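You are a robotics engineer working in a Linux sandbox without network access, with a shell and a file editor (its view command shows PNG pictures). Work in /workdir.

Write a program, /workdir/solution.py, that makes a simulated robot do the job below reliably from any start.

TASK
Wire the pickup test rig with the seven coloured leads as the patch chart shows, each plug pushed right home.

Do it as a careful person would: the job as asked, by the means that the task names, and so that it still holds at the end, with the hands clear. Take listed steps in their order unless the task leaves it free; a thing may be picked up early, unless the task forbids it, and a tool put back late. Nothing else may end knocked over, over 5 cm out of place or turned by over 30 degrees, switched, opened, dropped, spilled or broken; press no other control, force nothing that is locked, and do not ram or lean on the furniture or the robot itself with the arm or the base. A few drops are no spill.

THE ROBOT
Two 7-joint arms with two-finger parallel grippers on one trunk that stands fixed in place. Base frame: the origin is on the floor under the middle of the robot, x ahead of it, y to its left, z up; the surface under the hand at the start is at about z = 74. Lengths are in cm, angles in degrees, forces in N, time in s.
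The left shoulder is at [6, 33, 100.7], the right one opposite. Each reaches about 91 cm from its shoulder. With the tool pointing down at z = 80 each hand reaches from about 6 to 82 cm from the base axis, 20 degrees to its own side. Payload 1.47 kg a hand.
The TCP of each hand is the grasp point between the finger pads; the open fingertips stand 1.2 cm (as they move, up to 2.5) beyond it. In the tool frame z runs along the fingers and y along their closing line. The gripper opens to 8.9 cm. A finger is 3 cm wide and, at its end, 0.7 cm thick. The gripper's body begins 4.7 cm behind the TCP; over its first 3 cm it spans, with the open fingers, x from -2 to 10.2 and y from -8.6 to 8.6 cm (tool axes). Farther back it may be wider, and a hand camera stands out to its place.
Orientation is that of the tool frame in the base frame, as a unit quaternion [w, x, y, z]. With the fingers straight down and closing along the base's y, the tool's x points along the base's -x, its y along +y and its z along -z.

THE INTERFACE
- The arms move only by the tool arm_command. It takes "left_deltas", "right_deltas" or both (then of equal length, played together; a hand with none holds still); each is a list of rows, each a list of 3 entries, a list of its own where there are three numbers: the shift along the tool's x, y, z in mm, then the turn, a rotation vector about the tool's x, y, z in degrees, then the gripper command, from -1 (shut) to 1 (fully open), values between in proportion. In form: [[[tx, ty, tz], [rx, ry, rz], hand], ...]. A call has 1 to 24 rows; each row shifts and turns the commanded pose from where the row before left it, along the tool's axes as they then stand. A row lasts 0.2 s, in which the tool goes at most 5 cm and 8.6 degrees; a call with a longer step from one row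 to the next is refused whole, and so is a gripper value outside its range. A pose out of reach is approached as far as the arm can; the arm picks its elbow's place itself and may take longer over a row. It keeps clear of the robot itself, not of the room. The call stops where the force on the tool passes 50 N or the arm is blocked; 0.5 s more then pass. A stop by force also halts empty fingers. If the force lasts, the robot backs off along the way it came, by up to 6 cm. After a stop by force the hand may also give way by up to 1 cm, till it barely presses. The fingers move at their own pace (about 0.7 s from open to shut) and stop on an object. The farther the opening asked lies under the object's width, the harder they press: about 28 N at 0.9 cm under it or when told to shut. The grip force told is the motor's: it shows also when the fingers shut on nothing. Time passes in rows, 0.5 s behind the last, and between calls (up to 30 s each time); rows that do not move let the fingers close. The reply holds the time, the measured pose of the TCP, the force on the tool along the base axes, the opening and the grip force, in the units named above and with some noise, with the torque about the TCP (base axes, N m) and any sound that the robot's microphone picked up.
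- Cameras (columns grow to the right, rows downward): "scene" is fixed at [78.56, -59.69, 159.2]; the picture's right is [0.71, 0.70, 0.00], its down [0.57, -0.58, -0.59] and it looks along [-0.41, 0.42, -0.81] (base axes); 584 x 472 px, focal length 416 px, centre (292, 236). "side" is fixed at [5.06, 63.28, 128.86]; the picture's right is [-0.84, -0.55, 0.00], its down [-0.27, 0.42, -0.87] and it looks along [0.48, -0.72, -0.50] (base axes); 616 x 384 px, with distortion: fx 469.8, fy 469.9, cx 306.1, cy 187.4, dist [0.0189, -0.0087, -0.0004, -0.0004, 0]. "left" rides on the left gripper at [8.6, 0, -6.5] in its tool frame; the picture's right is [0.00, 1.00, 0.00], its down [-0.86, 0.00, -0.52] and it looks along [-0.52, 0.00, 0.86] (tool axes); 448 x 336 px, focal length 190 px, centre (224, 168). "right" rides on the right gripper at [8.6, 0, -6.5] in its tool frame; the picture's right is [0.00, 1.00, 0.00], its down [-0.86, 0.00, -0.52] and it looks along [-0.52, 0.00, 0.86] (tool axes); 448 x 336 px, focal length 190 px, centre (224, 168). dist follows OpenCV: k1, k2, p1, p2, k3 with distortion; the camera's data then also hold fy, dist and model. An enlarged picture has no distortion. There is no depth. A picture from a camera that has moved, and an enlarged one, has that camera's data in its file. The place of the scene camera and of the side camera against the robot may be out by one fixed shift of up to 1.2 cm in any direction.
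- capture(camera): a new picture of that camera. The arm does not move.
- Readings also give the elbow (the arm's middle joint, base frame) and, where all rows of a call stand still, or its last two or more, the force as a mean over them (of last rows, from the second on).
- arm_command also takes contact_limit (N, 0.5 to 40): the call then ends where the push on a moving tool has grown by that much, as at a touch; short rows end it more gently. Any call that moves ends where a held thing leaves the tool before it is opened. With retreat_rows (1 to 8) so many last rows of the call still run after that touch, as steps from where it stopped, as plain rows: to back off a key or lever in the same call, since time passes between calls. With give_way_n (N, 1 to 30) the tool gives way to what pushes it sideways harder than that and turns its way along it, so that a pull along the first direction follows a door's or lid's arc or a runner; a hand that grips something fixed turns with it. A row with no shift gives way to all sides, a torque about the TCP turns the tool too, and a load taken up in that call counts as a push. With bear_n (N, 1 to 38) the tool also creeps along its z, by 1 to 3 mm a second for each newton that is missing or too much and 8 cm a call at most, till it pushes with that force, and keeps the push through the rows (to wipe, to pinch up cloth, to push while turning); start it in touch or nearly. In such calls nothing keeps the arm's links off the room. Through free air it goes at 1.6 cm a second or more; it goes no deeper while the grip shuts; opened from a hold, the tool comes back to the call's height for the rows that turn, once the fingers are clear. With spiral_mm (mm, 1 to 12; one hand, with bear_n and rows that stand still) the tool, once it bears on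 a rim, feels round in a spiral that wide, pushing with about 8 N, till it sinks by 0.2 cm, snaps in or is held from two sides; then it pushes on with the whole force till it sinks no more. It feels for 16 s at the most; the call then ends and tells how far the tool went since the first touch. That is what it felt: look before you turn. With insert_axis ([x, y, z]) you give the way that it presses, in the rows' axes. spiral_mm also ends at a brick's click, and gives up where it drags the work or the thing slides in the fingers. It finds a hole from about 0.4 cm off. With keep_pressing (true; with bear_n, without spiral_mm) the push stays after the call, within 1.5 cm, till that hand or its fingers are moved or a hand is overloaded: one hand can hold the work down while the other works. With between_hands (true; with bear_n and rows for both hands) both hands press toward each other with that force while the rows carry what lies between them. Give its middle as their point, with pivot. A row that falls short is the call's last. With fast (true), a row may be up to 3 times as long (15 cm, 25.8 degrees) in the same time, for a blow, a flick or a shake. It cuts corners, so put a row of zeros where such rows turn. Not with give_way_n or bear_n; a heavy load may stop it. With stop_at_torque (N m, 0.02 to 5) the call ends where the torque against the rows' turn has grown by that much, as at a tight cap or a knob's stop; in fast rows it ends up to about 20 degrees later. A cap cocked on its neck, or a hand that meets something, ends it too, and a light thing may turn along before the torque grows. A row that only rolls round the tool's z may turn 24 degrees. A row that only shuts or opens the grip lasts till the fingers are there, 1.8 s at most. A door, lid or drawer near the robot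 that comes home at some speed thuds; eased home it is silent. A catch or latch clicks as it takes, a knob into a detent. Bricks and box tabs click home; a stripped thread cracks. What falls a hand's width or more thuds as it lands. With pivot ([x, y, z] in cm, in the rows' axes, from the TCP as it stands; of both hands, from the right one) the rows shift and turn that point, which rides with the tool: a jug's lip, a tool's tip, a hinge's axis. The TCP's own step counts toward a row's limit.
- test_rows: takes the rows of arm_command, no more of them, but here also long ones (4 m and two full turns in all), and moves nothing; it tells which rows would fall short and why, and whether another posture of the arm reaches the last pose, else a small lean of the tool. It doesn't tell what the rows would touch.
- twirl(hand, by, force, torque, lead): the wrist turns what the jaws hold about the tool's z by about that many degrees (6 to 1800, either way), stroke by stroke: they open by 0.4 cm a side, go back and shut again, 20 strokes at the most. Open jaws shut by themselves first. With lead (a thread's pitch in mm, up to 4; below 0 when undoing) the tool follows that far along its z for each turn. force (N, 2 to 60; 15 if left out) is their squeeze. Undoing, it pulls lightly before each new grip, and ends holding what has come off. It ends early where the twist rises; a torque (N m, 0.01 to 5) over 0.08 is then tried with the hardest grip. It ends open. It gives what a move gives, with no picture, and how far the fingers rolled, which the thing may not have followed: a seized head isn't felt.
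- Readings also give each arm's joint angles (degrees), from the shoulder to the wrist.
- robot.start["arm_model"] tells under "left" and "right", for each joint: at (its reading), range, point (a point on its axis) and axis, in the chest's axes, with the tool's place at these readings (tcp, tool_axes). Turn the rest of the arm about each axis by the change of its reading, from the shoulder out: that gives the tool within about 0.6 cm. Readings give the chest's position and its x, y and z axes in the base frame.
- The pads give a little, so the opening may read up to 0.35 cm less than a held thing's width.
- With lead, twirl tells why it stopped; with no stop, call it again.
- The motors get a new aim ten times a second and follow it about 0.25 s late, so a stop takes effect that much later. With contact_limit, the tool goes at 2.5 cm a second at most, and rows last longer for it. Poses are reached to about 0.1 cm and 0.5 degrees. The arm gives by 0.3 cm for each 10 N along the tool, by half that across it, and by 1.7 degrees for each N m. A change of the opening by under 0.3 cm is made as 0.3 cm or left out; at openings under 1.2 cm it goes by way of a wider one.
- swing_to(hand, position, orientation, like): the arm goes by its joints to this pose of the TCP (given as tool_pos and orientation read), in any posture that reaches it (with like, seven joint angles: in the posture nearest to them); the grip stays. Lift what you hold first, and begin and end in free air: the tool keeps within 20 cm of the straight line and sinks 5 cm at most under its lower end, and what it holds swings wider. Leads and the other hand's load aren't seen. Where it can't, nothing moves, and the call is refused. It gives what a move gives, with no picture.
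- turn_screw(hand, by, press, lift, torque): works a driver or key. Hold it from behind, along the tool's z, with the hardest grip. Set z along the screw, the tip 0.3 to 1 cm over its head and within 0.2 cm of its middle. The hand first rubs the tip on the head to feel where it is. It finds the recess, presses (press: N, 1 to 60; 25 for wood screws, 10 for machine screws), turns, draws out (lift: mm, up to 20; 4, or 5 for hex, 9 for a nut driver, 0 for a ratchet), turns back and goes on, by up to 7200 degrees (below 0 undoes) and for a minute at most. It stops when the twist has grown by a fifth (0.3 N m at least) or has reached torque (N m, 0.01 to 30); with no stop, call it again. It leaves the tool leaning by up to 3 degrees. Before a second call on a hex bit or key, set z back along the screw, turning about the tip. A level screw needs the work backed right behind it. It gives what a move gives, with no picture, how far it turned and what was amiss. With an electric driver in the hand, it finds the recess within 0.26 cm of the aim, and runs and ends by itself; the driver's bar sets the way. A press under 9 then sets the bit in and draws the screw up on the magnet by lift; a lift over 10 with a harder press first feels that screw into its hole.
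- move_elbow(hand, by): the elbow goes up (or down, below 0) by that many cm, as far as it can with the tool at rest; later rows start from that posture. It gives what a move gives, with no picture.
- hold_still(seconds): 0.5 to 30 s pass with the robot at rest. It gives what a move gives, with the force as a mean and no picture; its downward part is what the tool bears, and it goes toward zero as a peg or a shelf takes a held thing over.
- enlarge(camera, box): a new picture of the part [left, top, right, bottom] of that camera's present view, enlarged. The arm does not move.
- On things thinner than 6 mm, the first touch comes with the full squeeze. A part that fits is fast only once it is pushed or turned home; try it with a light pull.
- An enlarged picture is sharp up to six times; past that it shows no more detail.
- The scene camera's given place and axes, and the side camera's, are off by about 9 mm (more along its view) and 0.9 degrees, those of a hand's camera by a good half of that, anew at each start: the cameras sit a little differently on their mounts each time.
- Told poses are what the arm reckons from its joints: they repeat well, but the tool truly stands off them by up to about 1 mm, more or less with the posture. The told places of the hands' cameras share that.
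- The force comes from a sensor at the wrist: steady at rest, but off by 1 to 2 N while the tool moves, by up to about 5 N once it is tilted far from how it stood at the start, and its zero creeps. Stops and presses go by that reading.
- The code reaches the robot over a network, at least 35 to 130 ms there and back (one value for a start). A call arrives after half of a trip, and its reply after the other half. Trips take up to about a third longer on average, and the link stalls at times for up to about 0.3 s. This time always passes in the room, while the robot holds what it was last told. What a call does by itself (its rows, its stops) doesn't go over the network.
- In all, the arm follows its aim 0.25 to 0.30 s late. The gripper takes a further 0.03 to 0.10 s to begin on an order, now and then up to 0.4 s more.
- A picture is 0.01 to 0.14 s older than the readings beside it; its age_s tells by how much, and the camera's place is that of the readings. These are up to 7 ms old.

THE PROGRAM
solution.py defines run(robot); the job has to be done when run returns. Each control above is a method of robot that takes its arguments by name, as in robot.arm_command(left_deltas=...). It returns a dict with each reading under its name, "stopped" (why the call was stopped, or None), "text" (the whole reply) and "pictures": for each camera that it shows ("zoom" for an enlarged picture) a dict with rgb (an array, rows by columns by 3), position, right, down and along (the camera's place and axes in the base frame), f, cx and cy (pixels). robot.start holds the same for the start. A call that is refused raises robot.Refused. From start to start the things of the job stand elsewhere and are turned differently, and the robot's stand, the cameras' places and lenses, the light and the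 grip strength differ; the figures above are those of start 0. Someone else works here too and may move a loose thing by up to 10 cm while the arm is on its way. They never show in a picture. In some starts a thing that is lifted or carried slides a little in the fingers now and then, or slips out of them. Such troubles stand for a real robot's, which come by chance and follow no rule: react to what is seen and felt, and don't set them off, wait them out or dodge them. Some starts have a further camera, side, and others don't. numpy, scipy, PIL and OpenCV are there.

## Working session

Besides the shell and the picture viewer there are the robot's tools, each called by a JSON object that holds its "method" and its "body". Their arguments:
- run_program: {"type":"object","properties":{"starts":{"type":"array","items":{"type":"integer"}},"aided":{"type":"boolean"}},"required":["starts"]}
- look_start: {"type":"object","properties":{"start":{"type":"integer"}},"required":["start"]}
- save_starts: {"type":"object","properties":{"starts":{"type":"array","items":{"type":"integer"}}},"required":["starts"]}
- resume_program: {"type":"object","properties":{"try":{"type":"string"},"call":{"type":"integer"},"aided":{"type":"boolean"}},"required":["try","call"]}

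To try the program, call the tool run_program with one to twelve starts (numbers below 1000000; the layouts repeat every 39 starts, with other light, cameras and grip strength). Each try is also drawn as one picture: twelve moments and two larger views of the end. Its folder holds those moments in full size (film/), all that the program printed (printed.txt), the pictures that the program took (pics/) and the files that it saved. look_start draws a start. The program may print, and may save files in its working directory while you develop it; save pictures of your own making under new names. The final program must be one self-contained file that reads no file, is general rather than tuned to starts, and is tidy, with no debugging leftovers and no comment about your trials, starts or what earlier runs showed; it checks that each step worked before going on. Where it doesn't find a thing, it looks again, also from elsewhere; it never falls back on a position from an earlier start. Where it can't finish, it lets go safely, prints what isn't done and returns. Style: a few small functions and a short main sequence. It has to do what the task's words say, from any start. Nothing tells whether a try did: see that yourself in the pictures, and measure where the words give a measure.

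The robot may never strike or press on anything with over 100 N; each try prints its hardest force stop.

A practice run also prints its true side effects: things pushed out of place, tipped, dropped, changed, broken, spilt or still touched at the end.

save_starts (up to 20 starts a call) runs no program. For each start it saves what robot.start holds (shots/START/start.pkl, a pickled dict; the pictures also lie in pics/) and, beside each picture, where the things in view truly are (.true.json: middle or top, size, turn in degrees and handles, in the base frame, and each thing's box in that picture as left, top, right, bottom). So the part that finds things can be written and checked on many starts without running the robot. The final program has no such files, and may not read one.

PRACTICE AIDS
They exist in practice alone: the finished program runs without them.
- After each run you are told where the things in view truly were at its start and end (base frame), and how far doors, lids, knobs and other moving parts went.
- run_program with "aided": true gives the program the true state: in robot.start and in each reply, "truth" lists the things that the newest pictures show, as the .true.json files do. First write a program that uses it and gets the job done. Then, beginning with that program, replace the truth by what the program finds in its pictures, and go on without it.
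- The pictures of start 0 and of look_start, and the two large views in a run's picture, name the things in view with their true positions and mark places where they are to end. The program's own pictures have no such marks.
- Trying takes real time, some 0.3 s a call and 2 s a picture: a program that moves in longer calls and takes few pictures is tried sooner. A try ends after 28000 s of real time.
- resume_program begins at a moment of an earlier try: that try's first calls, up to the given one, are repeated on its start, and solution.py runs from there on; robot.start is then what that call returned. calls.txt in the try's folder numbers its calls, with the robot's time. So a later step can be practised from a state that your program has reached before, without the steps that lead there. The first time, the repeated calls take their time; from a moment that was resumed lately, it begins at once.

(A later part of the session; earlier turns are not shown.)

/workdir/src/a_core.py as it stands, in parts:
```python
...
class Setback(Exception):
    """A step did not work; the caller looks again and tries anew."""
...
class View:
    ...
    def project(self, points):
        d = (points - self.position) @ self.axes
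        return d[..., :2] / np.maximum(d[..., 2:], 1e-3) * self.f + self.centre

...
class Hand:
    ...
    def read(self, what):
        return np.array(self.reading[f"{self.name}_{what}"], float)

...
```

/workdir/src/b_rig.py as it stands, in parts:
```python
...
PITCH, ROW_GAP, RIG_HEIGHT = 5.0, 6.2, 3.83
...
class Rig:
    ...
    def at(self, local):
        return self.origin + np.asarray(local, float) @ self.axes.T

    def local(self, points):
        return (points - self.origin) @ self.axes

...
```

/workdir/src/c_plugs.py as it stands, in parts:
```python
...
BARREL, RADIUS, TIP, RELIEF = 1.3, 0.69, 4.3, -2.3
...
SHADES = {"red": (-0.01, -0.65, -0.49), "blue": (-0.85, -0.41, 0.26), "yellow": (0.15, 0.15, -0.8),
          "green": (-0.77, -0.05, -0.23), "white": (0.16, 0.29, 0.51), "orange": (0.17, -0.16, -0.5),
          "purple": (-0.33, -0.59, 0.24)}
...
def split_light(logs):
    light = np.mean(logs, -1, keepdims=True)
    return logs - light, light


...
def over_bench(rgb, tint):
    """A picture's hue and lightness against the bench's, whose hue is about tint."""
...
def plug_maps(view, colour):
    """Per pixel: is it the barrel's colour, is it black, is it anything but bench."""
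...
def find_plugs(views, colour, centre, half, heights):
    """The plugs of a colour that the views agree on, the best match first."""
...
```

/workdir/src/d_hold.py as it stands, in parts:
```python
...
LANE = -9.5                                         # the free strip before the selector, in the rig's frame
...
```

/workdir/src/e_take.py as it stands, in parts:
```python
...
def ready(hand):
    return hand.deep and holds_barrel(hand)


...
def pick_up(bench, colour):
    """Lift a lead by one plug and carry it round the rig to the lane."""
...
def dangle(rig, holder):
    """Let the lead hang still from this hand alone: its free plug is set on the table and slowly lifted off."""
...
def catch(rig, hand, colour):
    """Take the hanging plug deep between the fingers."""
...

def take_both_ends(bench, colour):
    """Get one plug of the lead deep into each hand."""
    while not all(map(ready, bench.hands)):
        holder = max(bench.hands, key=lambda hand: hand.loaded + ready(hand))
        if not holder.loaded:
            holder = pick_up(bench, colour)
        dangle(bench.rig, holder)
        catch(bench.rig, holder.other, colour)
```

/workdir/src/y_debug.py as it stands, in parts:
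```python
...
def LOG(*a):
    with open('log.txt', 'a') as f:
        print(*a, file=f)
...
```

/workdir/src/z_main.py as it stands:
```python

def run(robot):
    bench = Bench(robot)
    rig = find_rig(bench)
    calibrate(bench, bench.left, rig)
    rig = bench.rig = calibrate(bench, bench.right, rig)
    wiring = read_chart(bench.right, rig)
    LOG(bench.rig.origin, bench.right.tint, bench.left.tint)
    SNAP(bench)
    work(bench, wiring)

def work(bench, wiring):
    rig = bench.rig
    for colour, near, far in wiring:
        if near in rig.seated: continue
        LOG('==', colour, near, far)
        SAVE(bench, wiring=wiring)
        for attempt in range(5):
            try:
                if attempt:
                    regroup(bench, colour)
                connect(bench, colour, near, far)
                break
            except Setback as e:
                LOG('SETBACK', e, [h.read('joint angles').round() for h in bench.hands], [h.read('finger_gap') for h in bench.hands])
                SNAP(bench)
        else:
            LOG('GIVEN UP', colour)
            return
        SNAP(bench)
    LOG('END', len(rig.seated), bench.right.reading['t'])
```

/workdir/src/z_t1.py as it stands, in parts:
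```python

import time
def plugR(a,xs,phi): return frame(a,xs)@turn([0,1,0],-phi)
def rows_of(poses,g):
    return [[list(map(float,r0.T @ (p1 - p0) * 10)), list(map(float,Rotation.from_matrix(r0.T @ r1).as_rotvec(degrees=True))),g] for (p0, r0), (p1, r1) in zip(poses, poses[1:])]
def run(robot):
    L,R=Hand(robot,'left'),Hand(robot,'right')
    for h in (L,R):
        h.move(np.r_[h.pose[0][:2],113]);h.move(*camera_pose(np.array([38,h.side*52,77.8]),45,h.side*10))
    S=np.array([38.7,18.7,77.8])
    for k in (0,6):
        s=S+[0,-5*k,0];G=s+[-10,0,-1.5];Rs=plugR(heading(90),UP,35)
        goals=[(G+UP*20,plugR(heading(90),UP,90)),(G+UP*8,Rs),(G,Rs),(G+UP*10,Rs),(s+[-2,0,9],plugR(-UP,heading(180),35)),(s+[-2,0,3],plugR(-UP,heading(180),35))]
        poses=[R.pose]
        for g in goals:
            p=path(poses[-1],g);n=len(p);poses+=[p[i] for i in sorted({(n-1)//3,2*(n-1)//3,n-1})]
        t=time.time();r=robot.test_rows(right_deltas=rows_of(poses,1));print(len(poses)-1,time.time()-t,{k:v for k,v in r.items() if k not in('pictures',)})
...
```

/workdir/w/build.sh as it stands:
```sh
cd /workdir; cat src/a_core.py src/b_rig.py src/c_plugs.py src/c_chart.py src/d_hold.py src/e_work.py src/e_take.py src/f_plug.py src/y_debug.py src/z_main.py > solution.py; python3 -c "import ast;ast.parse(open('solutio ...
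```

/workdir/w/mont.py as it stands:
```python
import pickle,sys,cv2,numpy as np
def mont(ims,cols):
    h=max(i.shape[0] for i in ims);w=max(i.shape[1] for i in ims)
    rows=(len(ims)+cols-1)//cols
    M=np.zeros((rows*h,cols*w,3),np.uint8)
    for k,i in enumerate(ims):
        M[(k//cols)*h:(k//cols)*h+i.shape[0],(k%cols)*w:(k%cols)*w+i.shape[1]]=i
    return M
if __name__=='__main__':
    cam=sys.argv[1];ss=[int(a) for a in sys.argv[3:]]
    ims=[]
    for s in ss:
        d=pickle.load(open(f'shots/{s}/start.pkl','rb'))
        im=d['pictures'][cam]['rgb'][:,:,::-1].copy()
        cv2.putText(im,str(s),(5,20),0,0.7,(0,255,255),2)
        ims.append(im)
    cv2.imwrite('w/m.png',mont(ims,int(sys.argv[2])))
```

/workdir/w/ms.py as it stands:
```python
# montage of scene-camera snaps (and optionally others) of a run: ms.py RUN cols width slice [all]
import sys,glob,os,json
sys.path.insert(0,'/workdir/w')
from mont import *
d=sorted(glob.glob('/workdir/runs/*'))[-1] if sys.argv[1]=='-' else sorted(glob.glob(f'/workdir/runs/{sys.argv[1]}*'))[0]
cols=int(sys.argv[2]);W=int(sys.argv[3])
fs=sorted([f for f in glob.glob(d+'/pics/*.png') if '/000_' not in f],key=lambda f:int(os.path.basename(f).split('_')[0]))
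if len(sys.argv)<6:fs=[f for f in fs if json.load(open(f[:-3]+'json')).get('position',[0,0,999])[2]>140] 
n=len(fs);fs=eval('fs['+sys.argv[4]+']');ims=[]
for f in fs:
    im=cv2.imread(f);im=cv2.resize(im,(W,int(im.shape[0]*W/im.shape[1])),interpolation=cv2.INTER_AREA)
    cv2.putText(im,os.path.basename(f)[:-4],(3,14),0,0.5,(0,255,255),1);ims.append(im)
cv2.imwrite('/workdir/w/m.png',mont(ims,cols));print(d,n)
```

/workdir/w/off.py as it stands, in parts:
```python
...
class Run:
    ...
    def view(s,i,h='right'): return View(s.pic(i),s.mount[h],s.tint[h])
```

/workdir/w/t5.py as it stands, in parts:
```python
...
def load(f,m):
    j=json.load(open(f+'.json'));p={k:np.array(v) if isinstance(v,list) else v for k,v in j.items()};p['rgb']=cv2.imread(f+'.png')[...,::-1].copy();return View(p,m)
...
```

```bash
cd /workdir && rm -rf runs/036_start*/pics && python3 - <<'E'
p='src/e_take.py';s=open(p).read()
a=s.index("def take_both_ends")
s=s[:a]+'''def take_both_ends(bench, colour):
    """Get one plug of the lead deep into each hand."""
    for _ in range(4):
        if all(map(ready, bench.hands)):
            return
        holder = max(bench.hands, key=lambda hand: (ready(hand), hand.loaded))
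        if not holder.loaded:
            holder = pick_up(bench, colour)
        dangle(bench.rig, holder)
        catch(bench.rig, holder.other, colour)
    raise Setback(f"the {colour} plugs do not stay in the hands")
'''
open(p,'w').write(s)
p='src/y_debug.py';s=open(p).read()
s+='''
import time
class Watch:
    """Dev watchdog: ends the try after so much real time or so many calls."""
    def __init__(self, robot, seconds=1500, calls=4500):
        self._r, self._end, self._left = robot, time.time() + seconds, calls
    def __getattr__(self, name):
        a = getattr(self._r, name)
        if name not in ('start', 'Refused'):
            self._left -= 1
            if self._left < 0 or time.time() > self._end:
                LOG('WATCHDOG', self._left)
                raise RuntimeError('watchdog')
        return a
'''
open(p,'w').write(s)
p='src/z_main.py';s=open(p).read()
s=s.replace("def run(robot):\n","def run(robot):\n    robot = Watch(robot)\n")
s=s.replace("LOG('==', colour, near, far)","LOG('==', colour, near, far, time.strftime('%H:%M:%S'))")
open(p,'w').write(s)
E
grep -n "while" src/[a-f]*.py; sh w/build.sh
```

```text
src/a_core.py:69:    """Poses from start to goal: the tool's z tilts the short way while it rolls about it."""
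src/e_work.py:84:    while True:
```

```bash
cd /workdir && sed -i 's/calls=4500/calls=1900/' src/y_debug.py && sh w/build.sh
```

```text
(no output)
```

{"method": "run_program", "body": {"starts": [0,11,24], "aided": true}}

```text
start 0: the program ran to its end; ended at 809 s after 553 calls; force stops 0; side effects: tr yellow lead a is still touched; tr yellow lead b is still touched; picture: runs/037_start0/film.png
truly, at the start (base frame, cm): green patch lead middle [30.7, 19.5, 74.4]; green plug middle [39.1, 24.6, 74.7], turned -70.0 degrees; green plug middle [40.3, 21.8, 74.7], turned -67.0 degrees; red patch lead middle [32.6, 14.9, 74.3]; red plug middle [42.6, 15.8, 74.7], turned -93.0 degrees; red plug middle [41.8, 11.8, 74.7], turned -96.0 degrees; white patch lead middle [60.1, 26.1, 74.3]; white plug middle [50.8, 29.5, 74.7], turned 82.0 degrees; white plug middle [50.2, 25.4, 74.7], turned 82.0 degrees; purple patch lead middle [65.8, 11.5, 74.3]; purple plug middle [57.4, 16.9, 74.7], turned 69.0 degrees; purple plug middle [55.9, 12.9, 74.7], turned 69.0 degrees; blue patch lead middle [26.7, -38.1, 74.3]; blue plug middle [33.6, -31.0, 74.7], turned -56.0 degrees; blue plug middle [35.9, -34.5, 74.7], turned -56.0 degrees; orange patch lead middle [38.1, -50.1, 74.3]
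truly, at the end (base frame, cm): green patch lead middle [30.6, 19.7, 74.3]; green plug middle [39.2, 24.3, 74.7], turned -73.0 degrees; green plug middle [40.3, 21.7, 74.7], turned -68.0 degrees; red patch lead middle [48.9, -3.0, 81.7]; red plug middle [43.0, -6.2, 78.1], turned 52.0 degrees; red plug middle [49.2, 3.7, 78.1], turned -170.0 degrees; white patch lead middle [60.1, 26.1, 74.3]; white plug middle [50.8, 29.5, 74.7], turned 82.0 degrees; white plug middle [50.2, 25.4, 74.7], turned 82.0 degrees; purple patch lead middle [65.8, 11.5, 74.3]; purple plug middle [57.4, 16.9, 74.7], turned 69.0 degrees; purple plug middle [55.9, 12.9, 74.7], turned 69.0 degrees; blue patch lead middle [43.8, -2.2, 84.4]; blue plug middle [43.0, 3.8, 78.1], turned 37.0 degrees; blue plug middle [49.2, -1.2, 78.1], turned -177.0 degrees; orange patch lead middle [38.1, -50.1, 74.3]

start 11: the program ran to its end; ended at 919 s after 624 calls; force stops 2, the hardest at 56 N; side effects: tr blue lead a is still touched; tr red lead b is still touched; tr red lead is still touched; picture: runs/037_start11/film.png
truly, at the start (base frame, cm): green patch lead middle [26.6, 36.1, 74.3]; green plug middle [35.5, 40.5, 74.7], turned -76.0 degrees; green plug middle [36.5, 36.4, 74.7], turned -76.0 degrees; red patch lead middle [27.0, 29.0, 74.3]; red plug middle [36.4, 32.0, 74.7], turned -84.0 degrees; red plug middle [36.9, 27.8, 74.7], turned -84.0 degrees; white patch lead middle [57.3, 42.7, 74.3]; white plug middle [47.4, 42.7, 74.7], turned 102.0 degrees; white plug middle [48.3, 38.6, 74.7], turned 102.0 degrees; purple patch lead middle [64.6, 26.2, 74.3]; purple plug middle [56.1, 30.5, 74.7], turned 67.0 degrees; purple plug middle [54.4, 26.6,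 74.7], turned 67.0 degrees; blue patch lead middle [25.8, -29.3, 74.3]; blue plug middle [32.3, -21.8, 74.7], turned -53.0 degrees; blue plug middle [34.9, -25.1, 74.7], turned -53.0 degrees; orange patch lead middle [32.1, -38.6, 74.3]
truly, at the end (base frame, cm): green patch lead middle [26.6, 36.1, 74.3]; green plug middle [35.5, 40.5, 74.7], turned -76.0 degrees; green plug middle [36.5, 36.4, 74.7], turned -76.0 degrees; red patch lead middle [38.8, 17.0, 80.8]; red plug middle [44.2, 18.8, 78.1], turned 173.0 degrees; red plug middle [38.0, 8.8, 78.1], turned 42.0 degrees; white patch lead middle [57.3, 42.7, 74.3]; white plug middle [47.4, 42.7, 74.7], turned 102.0 degrees; white plug middle [48.3, 38.6, 74.7], turned 102.0 degrees; purple patch lead middle [64.6, 26.2, 74.3]; purple plug middle [56.1, 30.5, 74.7], turned 67.0 degrees; purple plug middle [54.4, 26.6, 74.7], turned 67.0 degrees; blue patch lead middle [32.0, -1.3, 95.2]; blue plug middle [28.6, -4.7, 102.8], turned 174.0 degrees; blue plug middle [31.4, 0.1, 79.7], turned -84.0 degrees; orange patch lead middle [32.1, -38.6, 74.3]

start 24: the program ran to its end; ended at 970 s after 624 calls; force stops 0; side effects: tr green lead b is still touched; picture: runs/037_start24/film.png
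truly, at the start (base frame, cm): green patch lead middle [46.6, 17.9, 74.3]; green plug middle [56.2, 20.8, 74.7], turned -86.0 degrees; green plug middle [56.5, 16.6, 74.7], turned -86.0 degrees; red patch lead middle [42.2, 4.3, 74.3]; red plug middle [50.5, 9.7, 74.7], turned -69.0 degrees; red plug middle [52.0, 5.8, 74.7], turned -69.0 degrees; white patch lead middle [85.1, 16.5, 74.3]; white plug middle [75.5, 19.2, 74.7], turned 86.0 degrees; white plug middle [75.3, 15.0, 74.7], turned 86.0 degrees; purple patch lead middle [75.7, 11.9, 74.3]; purple plug middle [65.7, 13.3, 74.7], turned 100.0 degrees; purple plug middle [66.4, 9.2, 74.7], turned 100.0 degrees; blue patch lead middle [48.5, -44.8, 74.3]; blue plug middle [58.5, -43.9, 74.7], turned -97.0 degrees; blue plug middle [57.9, -48.1, 74.7], turned -97.0 degrees; orange patch lead middle [51.8, -54.6, 74.3]
truly, at the end (base frame, cm): green patch lead middle [49.4, -2.9, 95.3]; green plug middle [47.9, -3.3, 79.0], turned 166.0 degrees; green plug middle [48.5, 4.2, 107.0], turned 0.0 degrees; red patch lead middle [58.3, -2.5, 82.3]; red plug middle [64.2, -1.2, 78.1], turned 170.0 degrees; red plug middle [58.0, -11.2, 78.1], turned 52.0 degrees; white patch lead middle [85.1, 16.5, 74.3]; white plug middle [75.5, 19.2, 74.7], turned 86.0 degrees; white plug middle [75.3, 15.0, 74.7], turned 86.0 degrees; purple patch lead middle [75.7, 11.9, 74.3]; purple plug middle [65.7, 13.3, 74.7], turned 100.0 degrees; purple plug middle [66.4, 9.2, 74.7], turned 100.0 degrees; blue patch lead middle [63.5, -2.7, 86.9]; blue plug middle [64.2, -6.2, 78.1], turned 171.0 degrees; blue plug middle [58.0, -1.2, 78.1], turned 57.0 degrees; orange patch lead middle [51.8, -54.6, 74.3]
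```

```bash
cd /workdir; for s in 0 11 24; do echo "#### $s"; grep -v "found\|TRUTH shut\|refit\|SAVED" runs/037_start$s/log.txt | cut -c1-200; done | head -230
```

```text
#### 0
   chart [ 25.6  -17.73   3.31] 0.19 0.22
[42.94  3.53 77.85] [ 0.18  0.03 -0.21] [ 0.16  0.04 -0.21]
== red 3 A 04:27:55
 pick left -0.2 [-1.33 12.2  -3.14] [ 1.   -0.04 -0.  ] [1. 0. 0.] [-0. -0. -1.]
 hangs right [ 0.64 -0.5  -0.18] [ 0.05  0.09 -0.99]
 hangs left [ 0.02 -1.1  -0.08] [-0.06 -0.07 -1.  ]
   ring 2 [-0.2  -0.05  0.  ] 0.14 [0.09 0.02 0.  ]
   TRUTH check [49.1, 3.6, 84.1] -169.0 2 off [-0.06 -0.01  0.04] want tilt 0.2 bearing 140 gap 1.39
   probes 10 [[-0.08,0.1,-0.27],[-0.18,0.06,-0.43],[0.17,-0.06,-0.12],[-0.1,0.15,-0.29],[-0.15,-0.01,-0.29],[0.14,0.14,-0.12],[0.03,-0.12,-0.14],[-0.31,0.01,-0.29],[0.41,0.02,-0.12],[-0.16,0.09,-0.94]
   push 15 -1.07 [-0.2 -1.4 12.9] 1.36 
   push 19 -1.12 [-2.3 -3.  20. ] 1.36 snap
   tip right A -90 [-0.12  0.09 -3.13]
   ring 1 [0.26 0.01 0.  ] -0.0 [0. 0. 0.]
   TRUTH check [43.0, -6.3, 84.3] 38.0 2 off [ 0.13  0.11 -0.18] want tilt 0.2 bearing 47 gap 1.36
   probes none [[-0.01,0.08,-0.25],[-0.28,-0.03,-0.36],[0.2,0.03,-0.25],[-0.09,0.17,0.51],[-0.09,-0.07,-0.23],[0.13,0.2,-0.26],[0.1,-0.06,0.15],[-0.38,0.03,-0.17],[0.35,-0.03,-0.26],[-0.25,0.23,0.2],[
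   off [ 4.68 -1.06  0.18] 1.4 None [-131.3  -15.8  176.6  136.2    4.3  -11.8  176.4]
SETBACK the left hand did not get there: out of reach [array([-131.,  -16.,  177.,  136.,    4.,  -12.,  176.]), array([-29., -21.,  -0., 114.,  -0.,  87., -29.])] [array(1.36), array(2.69)]
   ring 1 [ 0.22 -0.03 -0.  ] -0.0 [0. 0. 0.]
   TRUTH check [42.8, -6.3, 84.4] 52.0 2 off [ 0.21  0.07 -0.2 ] want tilt 0.4 bearing -149 gap 1.36
   probes 8 [[-0.11,-0.07,-0.28],[-0.15,0.01,-0.28],[0.18,-0.03,-0.25],[-0.06,0.15,-0.25],[-0.08,-0.08,-0.26],[0.07,0.08,-0.26],[0.13,-0.09,-0.25],[-0.38,-0.13,-0.74]]
   push 15 -1.3 [-0.6  2.3 12.5] 1.36 
   push 19 -0.84 [-0.9  0.3 10.8] 1.36 
   push 22 -0.38 [-0.5  1.4 20.9] 1.36 snap
   tip left 3 150 [-0.28 -0.12 -3.26]
== blue 1 B 04:31:22
 pick right -0.2 [ -7.77 -38.75  -3.14] [ 0.84  0.54 -0.  ] [1. 0. 0.] [-0.  0. -1.]
 hangs left [ 0.37  0.09 -0.62] [ 0.05 -0.08 -1.  ]
 hangs right [0.17 0.74 0.07] [-0.08  0.07 -0.99]
   ring 2 [-0.26 -0.02  0.  ] 0.17 [ 0.11 -0.01  0.  ]
   TRUTH check [49.1, -1.4, 84.0] -178.0 2 off [-0.08 -0.02  0.1 ] want tilt 0.2 bearing -160 gap 1.39
   probes 2 [[-0.05,0.03,-0.24],[-0.19,0.07,-0.9]]
   push 15 -1.16 [ 0.1 -2.6 13.1] 1.39 
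   push 19 -1.05 [-0.7 -1.6 17.4] 1.39 snap
   tip right B -90 [-0.14  0.08 -3.1 ]
   ring 1 [ 0.12 -0.02  0.  ] -0.0 [0. 0. 0.]
   TRUTH check [43.0, 3.7, 84.3] 37.0 1 off [ 0.05  0.11 -0.17] want tilt 0.2 bearing 149 gap 1.36
   probes 5 [[-0.02,-0.02,-0.4],[-0.14,-0.02,-0.4],[0.08,-0.03,-0.34],[-0.02,0.19,-0.24],[-0.1,-0.11,-1.01]]
   push 15 -1.11 [-2.4  2.8 14. ] 1.36 
   push 19 -1.09 [-3.7  3.6 19.9] 1.36 snap
   tip left 1 135 [-0.1  -0.08 -3.22]
== yellow 5 C 04:33:57
 pick right -0.1 [ 19.69 -49.08  -3.14] [-1.    0.02  0.  ] [ 0.94  0.   -0.34] [ 0.34 -0.01 -0.94]
 hangs left [-0.64 -0.74 -0.82] [-0.06 -0.09 -0.99]
   off [-0.09  1.68  5.31] 12.0 None [ 135.8 -115.4  -51.9  143.1  -78.   104.9 -175.5]
SETBACK the right hand did not get there: out of reach [array([ 30.,   0.,   5., 152.,  91.,  37.,  46.]), array([ 136., -115.,  -52.,  143.,  -78.,  105., -176.])] [array(1.39), array(1.39)]
SETBACK the hands did not get there: out of reach [array([ 27., -27.,   4., 153.,  58.,  47.,  83.]), array([ 135., -116.,  -52.,  144.,  -78.,  104., -175.])] [array(1.39), array(1.39)]
   off [-0.32  1.9   5.25] 10.4 None [ 134.  -115.8  -53.   144.5  -78.4  102.6 -175.2]
SETBACK the right hand did not get there: out of reach [array([ 26., -29.,   4., 153.,  55.,  48.,  85.]), array([ 134., -116.,  -53.,  144.,  -78.,  103., -175.])] [array(1.39), array(1.39)]
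   off [-0.44  1.91  5.15] 9.1 None [ 132.  -116.2  -54.2  145.7  -78.5  100.4 -175.1]
SETBACK the right hand did not get there: out of reach [array([ 25., -30.,   4., 153.,  53.,  48.,  85.]), array([ 132., -116.,  -54.,  146.,  -78.,  100., -175.])] [array(1.39), array(1.39)]
   off [-0.53  1.94  5.01] 8.4 None [ 130.6 -116.   -55.2  146.3  -78.4   98.9 -175.5]
SETBACK the right hand did not get there: out of reach [array([ 25., -30.,   4., 153.,  53.,  48.,  85.]), array([ 131., -116.,  -55.,  146.,  -78.,   99., -176.])] [array(1.39), array(1.39)]
GIVEN UP yellow
#### 11
   chart [ 27.68 -13.4    3.53] 0.23 0.19
[38.24 18.78 77.86] [ 0.2   0.05 -0.24] [ 0.18  0.04 -0.22]
== red 3 A 04:27:54
 pick left -0.2 [-2.29  8.91 -3.14] [ 1.    0.09 -0.  ] [1. 0. 0.] [-0.  0. -1.]
 hangs right [-0.51 -0.5  -0.53] [-0.04  0.06 -1.  ]
 hangs left [-0.09 -0.98  0.11] [ 0.06 -0.07 -1.  ]
   ring 2 [-0.09 -0.05  0.  ] 0.1 [ 0.07  0.01 -0.  ]
   TRUTH check [44.4, 18.8, 84.2] 173.0 1 off [0.   0.04 0.02] want tilt 0.1 bearing 96 gap 1.4
   probes 5 [[-0.04,-0.05,-0.37],[-0.14,0.05,-0.33],[0.1,-0.01,-0.26],[-0.05,0.14,-0.25],[-0.13,-0.18,-0.97]]
   push 15 -1.12 [ 0.6 -1.2 13. ] 1.4 
   push 19 -1.11 [ 0.4 -1.5 13.3] 1.4 snap
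   tip right A -90 [-0.13 -0.13 -3.19]
   ring 2 [ 0.15  0.18 -0.  ] 0.01 [0.01 0.02 0.  ]
   TRUTH check [38.2, 8.8, 84.2] 44.0 3 off [-0.   -0.02 -0.07] want tilt 0.3 bearing 67 gap 1.4
   probes 1 [[-0.12,0.01,-0.7]]
   push 15 -1.42 [-0.5  0.8 13.4] 1.4 
   push 19 -1.08 [-1.   0.2 17.5] 1.4 snap
   tip left 3 135 [-0.04  0.02 -3.19]
== blue 1 B 04:29:56
 pick right -0.2 [ -6.42 -41.19  -3.14] [ 0.8  0.6 -0. ] [1. 0. 0.] [-0.  0. -1.]
 hangs left [-0.54  0.52 -0.45] [-0.05 -0.1  -0.99]
 hangs right [0.07 0.91 0.08] [ 0.08  0.04 -1.  ]
   ring 2 [-0.09 -0.03  0.  ] 0.11 [ 0.07 -0.   -0.  ]
   TRUTH check [44.4, 13.7, 84.2] 172.0 1 off [ 0.02 -0.02 -0.  ] want tilt 0.2 bearing -118 gap 1.4
   probes 5 [[-0.0,0.05,-0.26],[-0.18,0.01,-0.33],[0.26,-0.05,-0.22],[-0.13,0.15,-0.23],[-0.1,-0.13,-1.03]]
   push 15 -1.11 [-0.3 -0.5 13.4] 1.36 
   push 19 -1.08 [-2.1 -2.8 20.3] 1.36 snap
   tip right B -90 [-0.11 -0.13 -3.21]
   ring 1 [0.17 0.21 0.  ] -0.0 [0. 0. 0.]
   TRUTH check [38.3, 18.7, 84.2] 56.0 3 off [-0.05  0.05 -0.05] want tilt 0.3 bearing 79 gap 1.4
   probes none [[-0.11,-0.0,-0.38],[-0.2,0.02,-0.39],[0.03,-0.01,-0.26],[-0.05,0.11,-0.3],[-0.07,-0.07,-0.32],[0.08,0.11,-0.23],[0.11,-0.14,-0.18],[-0.4,-0.07,-0.18],[0.28,0.03,-0.14],[-0.17,0.05,-0.4
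   ring 2 [ 0.18  0.22 -0.  ] 0.03 [ 0.02 -0.12  0.  ]
   TRUTH check [38.3, 18.9, 84.3] 56.0 3 off [-0.    0.11 -0.09] want tilt 0.0 bearing -92 gap 1.4
   probes none [[-0.09,-0.04,-0.31],[-0.19,0.02,-0.62],[0.24,0.05,-0.17],[-0.11,0.03,-0.36],[-0.11,-0.09,-0.31],[0.1,0.15,-0.17],[0.03,-0.12,-0.22],[-0.28,-0.05,-0.43],[0.31,0.01,-0.17],[-0.22,0.03,-0
   ring 1 [ 0.18  0.22 -0.  ] -0.0 [0. 0. 0.]
   TRUTH check [38.3, 18.8, 84.2] 56.0 5 off [ 0.02  0.06 -0.04] want tilt 0.1 bearing 145 gap 1.4
   probes none [[-0.01,0.05,-0.2],[-0.27,-0.03,-0.57],[0.25,0.05,-0.14],[-0.17,0.07,-0.31],[-0.13,-0.09,-0.28],[0.04,0.08,-0.17],[0.16,-0.15,-0.14],[-0.41,-0.02,-0.34],[0.33,0.01,-0.18],[-0.31,0.14,-0
SETBACK the blue plug does not go into socket 1 [array([ 31., -26.,  -2., 168.,  95.,  10.,  71.]), array([-29., -21.,  -0., 114.,  -0.,  86., -30.])] [array(1.4), array(2.68)]
   pull [-1.3  2.7 -9.3] 1.36 None
   pull [ -0.9   3.  -10.5] 1.36 None
   pull [-2.5  1.2 -3.9] 1.36 None
   pull [-2.6  0.  -1.8] 1.36 pop
   TRUTH pulled [44.2, 13.8, 83.3] 171.0 1 off [0.   0.06 0.17] want tilt 0.5 bearing 177 gap 1.36
 hangs left [ 3.32 -2.73  0.25] [-0.57 -0.06 -0.82]
   off [-0.09  2.61 -0.57] 6.6 stopped in row 6 (left hand): the force on the tool passed its limit at 56 N (the readings are from after the stop); the commanded pose is now the measured one [ 21.8   
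SETBACK the left hand did not get there: stopped in row 6 (left hand): the force on the tool passed its limit at 56 N (the readings are from after the stop); the commanded pose is now the measured one
 hangs left [ 3.24 -2.79  0.2 ] [-0.54 -0.13 -0.83]
SETBACK the left hand did not get there: out of reach [array([ 17.,   9.,   1., 143.,  66.,  62.,  71.]), array([-18., -38.,  52., 120.,  29.,  87., 115.])] [array(4.08), array(1.36)]
 hangs left [ 3.17 -2.83  0.17] [-0.54 -0.13 -0.83]
   off [ 0.36  2.63 -0.47] 6.4 stopped in row 8 (left hand): the force on the tool passed its limit at 53 N (the readings are from after the stop); the commanded pose is now the measured one [ 20.3   
SETBACK the left hand did not get there: stopped in row 8 (left hand): the force on the tool passed its limit at 53 N (the readings are from after the stop); the commanded pose is now the measured one
 hangs left [ 3.17 -2.84  0.14] [-0.56 -0.12 -0.82]
SETBACK the left hand did not get there: out of reach [array([ 17.,  10.,   2., 142.,  65.,  63.,  74.]), array([-16., -38.,  51., 121.,  29.,  86., 116.])] [array(3.96), array(1.36)]
GIVEN UP blue
#### 24
   chart [ 26.92 -14.98   3.53] 0.21 0.28
[57.97 -1.11 77.83] [ 0.16  0.05 -0.22] [ 0.14  0.05 -0.19]
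== red 3 A 04:27:54
 pick left -0.2 [-6.85  6.65 -3.14] [ 0.93  0.36 -0.  ] [1. 0. 0.] [-0.  0. -1.]
 hangs right [-0.71 -0.19 -0.22] [-0.04  0.09 -1.  ]
 hangs left [-0.13 -0.98  0.3 ] [ 0.06 -0.09 -0.99]
   ring 2 [-0.03 -0.09 -0.  ] 0.05 [0.03 0.   0.  ]
   TRUTH check [64.2, -1.4, 84.4] 169.0 1 off [ 0.25 -0.05 -0.19] want tilt 0.2 bearing 21 gap 1.36
   probes 2 [[-0.0,-0.0,-0.34],[-0.2,0.07,-1.06]]
   push 15 -1.13 [ 0.4 -0.6 13. ] 1.36 
   push 19 -1.06 [-2.2 -2.3 18.1] 1.36 snap
   tip right A -90 [-0.2   0.09 -3.24]
   ring 2 [-0.01  0.07  0.  ] 0.01 [ 0.   -0.01 -0.  ]
   TRUTH check [58.0, -11.1, 84.2] 50.0 3 off [-0.06 -0.   -0.07] want tilt 0.3 bearing 37 gap 1.4
   probes 2 [[-0.06,0.01,-0.24],[-0.17,-0.02,-0.93]]
   push 15 -1.06 [-1.   1.5 13.3] 1.4 
   push 19 -1.06 [-2.4  2.  18.2] 1.4 snap
   tip left 3 135 [-0.15 -0.01 -3.04]
== blue 1 B 04:29:38
 pick right -0.2 [ -0.51 -42.7   -3.14] [ 0.99 -0.12 -0.  ] [1. 0. 0.] [-0. -0. -1.]
 hangs left [-0.7   0.5  -0.42] [-0.05 -0.08 -1.  ]
 hangs right [-0.31  1.05 -0.  ] [ 0.06  0.04 -1.  ]
   ring 2 [-0.04 -0.07  0.  ] 0.07 [ 0.05  0.   -0.  ]
   TRUTH check [64.2, -6.3, 84.2] 171.0 1 off [ 0.18  0.   -0.08] want tilt 0.2 bearing 17 gap 1.36
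   probes none [[-0.09,0.06,-0.52],[-0.13,0.06,-0.65],[0.05,-0.02,-0.3],[-0.11,0.13,-0.41],[-0.1,0.03,-0.6],[-0.02,0.1,-0.38],[0.06,-0.05,-0.29],[-0.27,0.02,-0.34],[0.32,-0.06,-0.2],[-0.29,0.13,-0.35]
   ring 2 [-0.07 -0.04 -0.  ] 0.08 [ 0.05 -0.02  0.  ]
   TRUTH check [64.2, -6.3, 84.3] 171.0 1 off [ 0.18 -0.08 -0.17] want tilt 0.2 bearing -137 gap 1.36
   probes 1 [[-0.1,0.02,-0.94]]
   push 15 -1.28 [-2.6  0.1 15.2] 1.36 
   push 19 -1.01 [-1.5  1.  18.6] 1.36 snap
   tip right B -90 [-0.09  0.05 -3.22]
   ring 2 [-0.05  0.04  0.  ] 0.01 [ 0.01  0.02 -0.  ]
   TRUTH check [58.0, -1.1, 84.3] 57.0 2 off [-0.03  0.03 -0.15] want tilt 0.2 bearing 110 gap 1.4
   probes 1 [[-0.1,0.02,-0.96]]
   push 15 -1.07 [-0.7  1.1 12.7] 1.4 
   push 19 -1.11 [-1.5  1.5 19.1] 1.4 snap
   tip left 1 135 [-0.11  0.04 -3.13]
== yellow 5 C 04:32:46
 pick right -0.2 [ 13.87 -46.86  -3.14] [-0.97  0.24  0.  ] [1. 0. 0.] [-0. -0. -1.]
 hangs left [-0.69  0.37 -0.26] [-0.04 -0.07 -1.  ]
 hangs right [-0.2   1.06  0.81] [ 0.04  0.04 -1.  ]
   ring 2 [-0.45  0.06 -0.  ] 0.27 [ 0.18 -0.01  0.  ]
   probes 1 [[-0.1,0.02,-0.97]]
   push 15 -1.19 [-2.4  0.4 13.9] 1.36 
   push 19 -1.06 [-3.1  0.1 19.6] 1.36 snap
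   tip right C -90 [-0.11  0.08 -3.2 ]
   ring 2 [-0.03  0.03  0.  ] 0.03 [ 0.02  0.02 -0.  ]
   probes 1 [[-0.07,0.04,-0.93]]
   push 15 -1.19 [-1.5  1.1 14.5] 1.4 
   push 19 -1.07 [-0.1  0.4 18.2] 1.4 snap
   tip left 5 135 [-0.09  0.03 -3.18]
== green 2 D 04:34:49
 pick left -0.2 [-2.48 17.72 -3.14] [1.   0.08 0.  ] [1. 0. 0.] [-0.  0. -1.]
SETBACK the green plug does not hang in sight [array([ 52.,   9., -19.,  86.,   3.,  85., 123.]), array([-20.,  24.,  46.,  99.,  -2.,  69.,  75.])] [array(1.4), array(8.85)]
SETBACK the green plug does not hang in sight [array([ 52.,   9., -18.,  86.,   3.,  85., 123.]), array([-19.,  24.,  46.,  99.,  -1.,  69.,  75.])] [array(1.4), array(8.89)]
SETBACK the green plug does not hang in sight [array([ 51.,   9., -18.,  86.,   3.,  85., 123.]), array([-21.,  25.,  47.,  99.,  -2.,  69.,  76.])] [array(1.4), array(8.89)]
SETBACK the green plug does not hang in sight [array([ 50.,  10., -17.,  85.,   3.,  86., 124.]), array([-21.,  25.,  47.,  99.,  -2.,  68.,  76.])] [array(1.4), array(8.85)]
SETBACK the green plug does not hang in sight [array([ 50.,   9., -16.,  86.,   2.,  85., 124.]), array([-19.,  24.,  46.,  99.,  -1.,  69.,  75.])] [array(1.4), array(8.89)]
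GIVEN UP green
```

```bash
cd /workdir && python3 w/ms.py 037_start11 4 440 "-8:" && cp w/m.png w/m1.png; ls runs/037_start24/pics | tail -16 | tr '\n' ' '; python3 w/ms.py 037_start24 4 440 "-4:" all; cp w/m.png w/m2.png; python3 -c "
import cv2,numpy as np
a,b=cv2.imread('w/m1.png'),cv2.imread('w/m2.png');cv2.imwrite('w/m.png',np.vstack([a,b]))"
```

```text
/workdir/runs/037_start11 10
651_zoom.json 651_zoom.png 654_zoom.json 654_zoom.png 657_zoom.json 657_zoom.png 658_zoom.json 658_zoom.png 673_zoom.json 673_zoom.png 676_zoom.json 676_zoom.png 679_zoom.json 679_zoom.png 680_zoom.json 680_zoom.png /workdir/runs/037_start24 129
```

View /workdir/w/m.png

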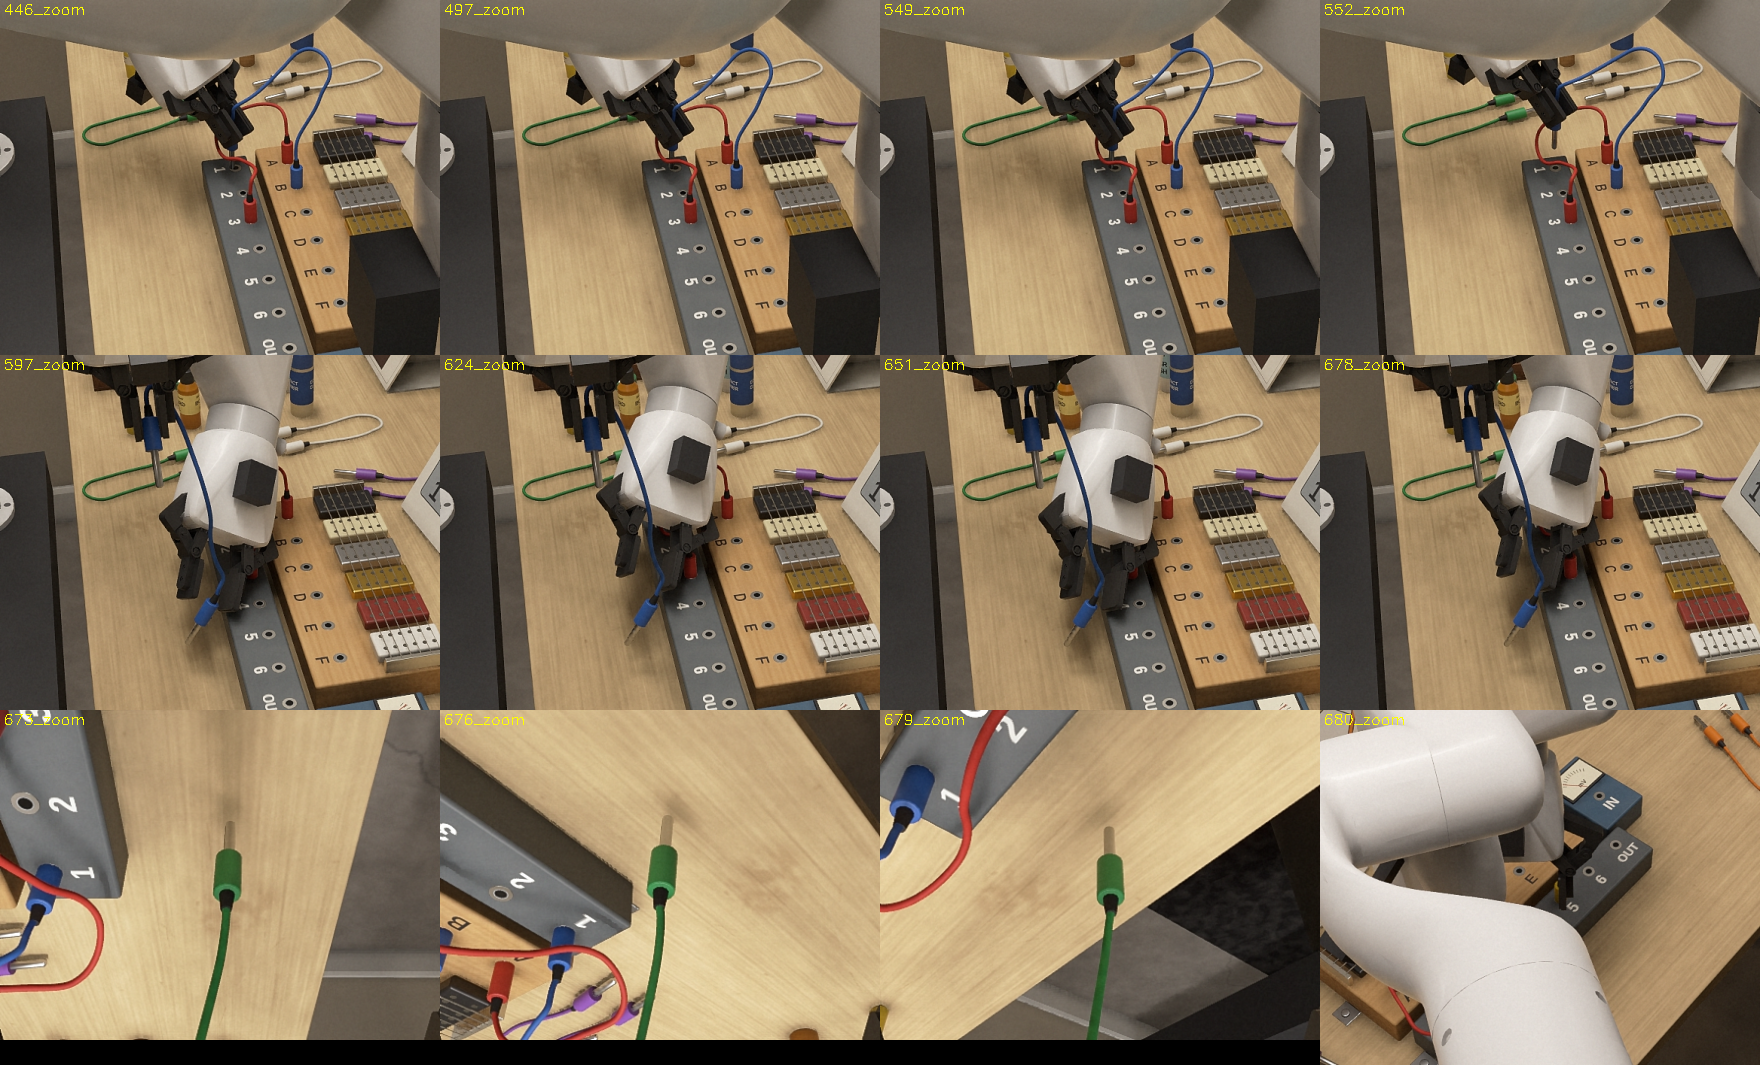

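```bash
cd /workdir && cat > w/t_hang.py <<'E'
exec(open('/workdir/w/off.py').read())
R=Run('037_start24')
views=[R.view(i,'right') for i in (673,676,679)]
place=R.rig.at([LANE,R.rig.local(R.rig.origin*[1,0,1])[1]-3,TIP+2-RIG_HEIGHT])
print(place, R.tint)
print(find_plugs(views,'green',place,7,place[2]+np.arange(-4,5,0.5)))
ims=[np.hstack([v.rgb[...,::-1],(plug_maps(v,'green')*255).astype(np.uint8)[...,::-1]]) for v in views]
cv2.imwrite('/workdir/w/m.png',cv2.resize(np.vstack(ims),None,fx=1,fy=1))
for v in views:
    p=v.project(np.array([47.9,-3.3,80.])).astype(int);h,l=over_bench(v.rgb,v.tint);print(p,v.rgb[p[1],p[0]],h[p[1],p[0]],l[p[1],p[0]], np.median(v.rgb,(0,1)))
print(split_light(np.array(SHADES['green'])))
E
python3 w/t_hang.py
```

```text
[48.47 -3.   80.3 ] {'left': array([ 0.14,  0.05, -0.19]), 'right': array([ 0.16,  0.05, -0.22])}
[]
[230 166] [56 93 45] [-0.28  0.32 -0.05] -0.8850875 [189. 160. 122.]
[222 162] [ 59 105  52] [-0.32  0.34 -0.02] -0.85149336 [203. 174. 130.]
[234 171] [55 94 46] [-0.28  0.33 -0.05] -0.94352245 [189. 158. 120.]
(array([-0.42,  0.3 ,  0.12]), array([-0.35]))
```

View /workdir/w/m.png

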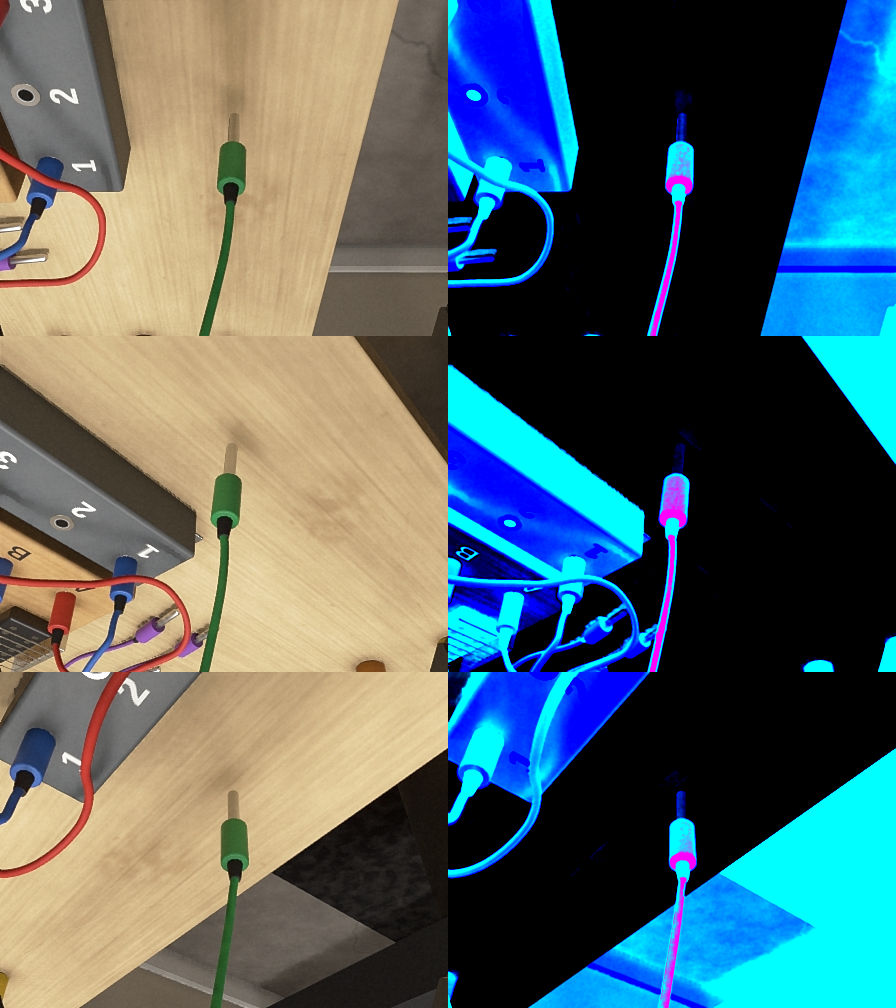

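```bash
cd /workdir && grep -h -A1 "TRUTH check" runs/037_start*/log.txt | grep -v "^--" | cut -c1-110 | sed 's/want tilt.*//' | paste - - | sed 's/TRUTH check//; s/  */ /g'; python3 - <<'E'
import glob,json,os,sys,cv2
sys.path.insert(0,'w')
from mont import *
ims=[]
for d in ('037_start24','037_start11'):
  fs=sorted(glob.glob(f'runs/{d}/pics/*_zoom.json'),key=lambda f:int(os.path.basename(f).split('_')[0]))
  js=[json.load(open(f)) for f in fs]
  n=0
  for i,(f,j) in enumerate(zip(fs,js)):
    if abs(j['f']/js[0]['f']*1.3-2.6)<0.03 and n<(7 if '24' in d else 5):
      n+=1
      for g in (fs[i-1],f):
        im=cv2.imread(g[:-4]+'png');im=cv2.resize(im,(300,225),interpolation=cv2.INTER_AREA);cv2.putText(im,os.path.basename(g)[:3],(3,14),0,0.5,(0,255,255),1);ims.append(im)
cv2.imwrite('w/m.png',mont(ims,6))
E
```

```text
 [49.1, 3.6, 84.1] -169.0 2 off [-0.06 -0.01 0.04] 	 refit 0.14 [ 0. 0. -0.02] [0. 0. 0.]
 [43.0, -6.3, 84.3] 38.0 2 off [ 0.13 0.11 -0.18] 	 refit 0.2 [ 0. 0. -0.04] [0. 0. 0.]
 [42.8, -6.3, 84.4] 52.0 2 off [ 0.21 0.07 -0.2 ] 	 refit 0.24 [ 0. -0. -0.11] [0. 0. 0.]
 [49.1, -1.4, 84.0] -178.0 2 off [-0.08 -0.02 0.1 ] 	 refit 0.1 [-0. -0. -0.04] [ 0. -0. 0.]
 [43.0, 3.7, 84.3] 37.0 1 off [ 0.05 0.11 -0.17] 	 refit 0.17 [ 0. -0. -0.16] [-0. 0. 0.]
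 [44.4, 18.8, 84.2] 173.0 1 off [0. 0.04 0.02] 	 refit 0.23 [-0. -0. -0.07] [-0. 0. 0.]
 [38.2, 8.8, 84.2] 44.0 3 off [-0. -0.02 -0.07] 	 refit 0.18 [-0. 0. -0.12] [0. 0. 0.]
 [44.4, 13.7, 84.2] 172.0 1 off [ 0.02 -0.02 -0. ] 	 refit 0.26 [ 0. -0. -0.08] [ 0. 0. -0.]
 [38.3, 18.7, 84.2] 56.0 3 off [-0.05 0.05 -0.05] 	 refit 0.14 [-0. 0. -0.07] [-0. -0. 0.]
 [38.3, 18.9, 84.3] 56.0 3 off [-0. 0.11 -0.09] 	 refit 0.12 [-0. 0. -0.06] [0. 0. 0.]
 [38.3, 18.8, 84.2] 56.0 5 off [ 0.02 0.06 -0.04] 	 refit 0.12 [ 0. -0. -0.09] [0. 0. 0.]
 [64.2, -1.4, 84.4] 169.0 1 off [ 0.25 -0.05 -0.19] 	 refit 0.15 [ 0. -0. -0.11] [-0. 0. -0.]
 [58.0, -11.1, 84.2] 50.0 3 off [-0.06 -0. -0.07] 	 refit 0.16 [ 0. -0. 0.01] [0. 0. 0.]
 [64.2, -6.3, 84.2] 171.0 1 off [ 0.18 0. -0.08] 	 refit 0.11 [-0. -0. -0.08] [-0. 0. -0.]
 [64.2, -6.3, 84.3] 171.0 1 off [ 0.18 -0.08 -0.17] 	 refit 0.13 [ 0. -0. -0.11] [ 0. 0. -0.]
 [58.0, -1.1, 84.3] 57.0 2 off [-0.03 0.03 -0.15] 	 refit 0.16 [-0. 0. -0.1] [0. 0. 0.]
```

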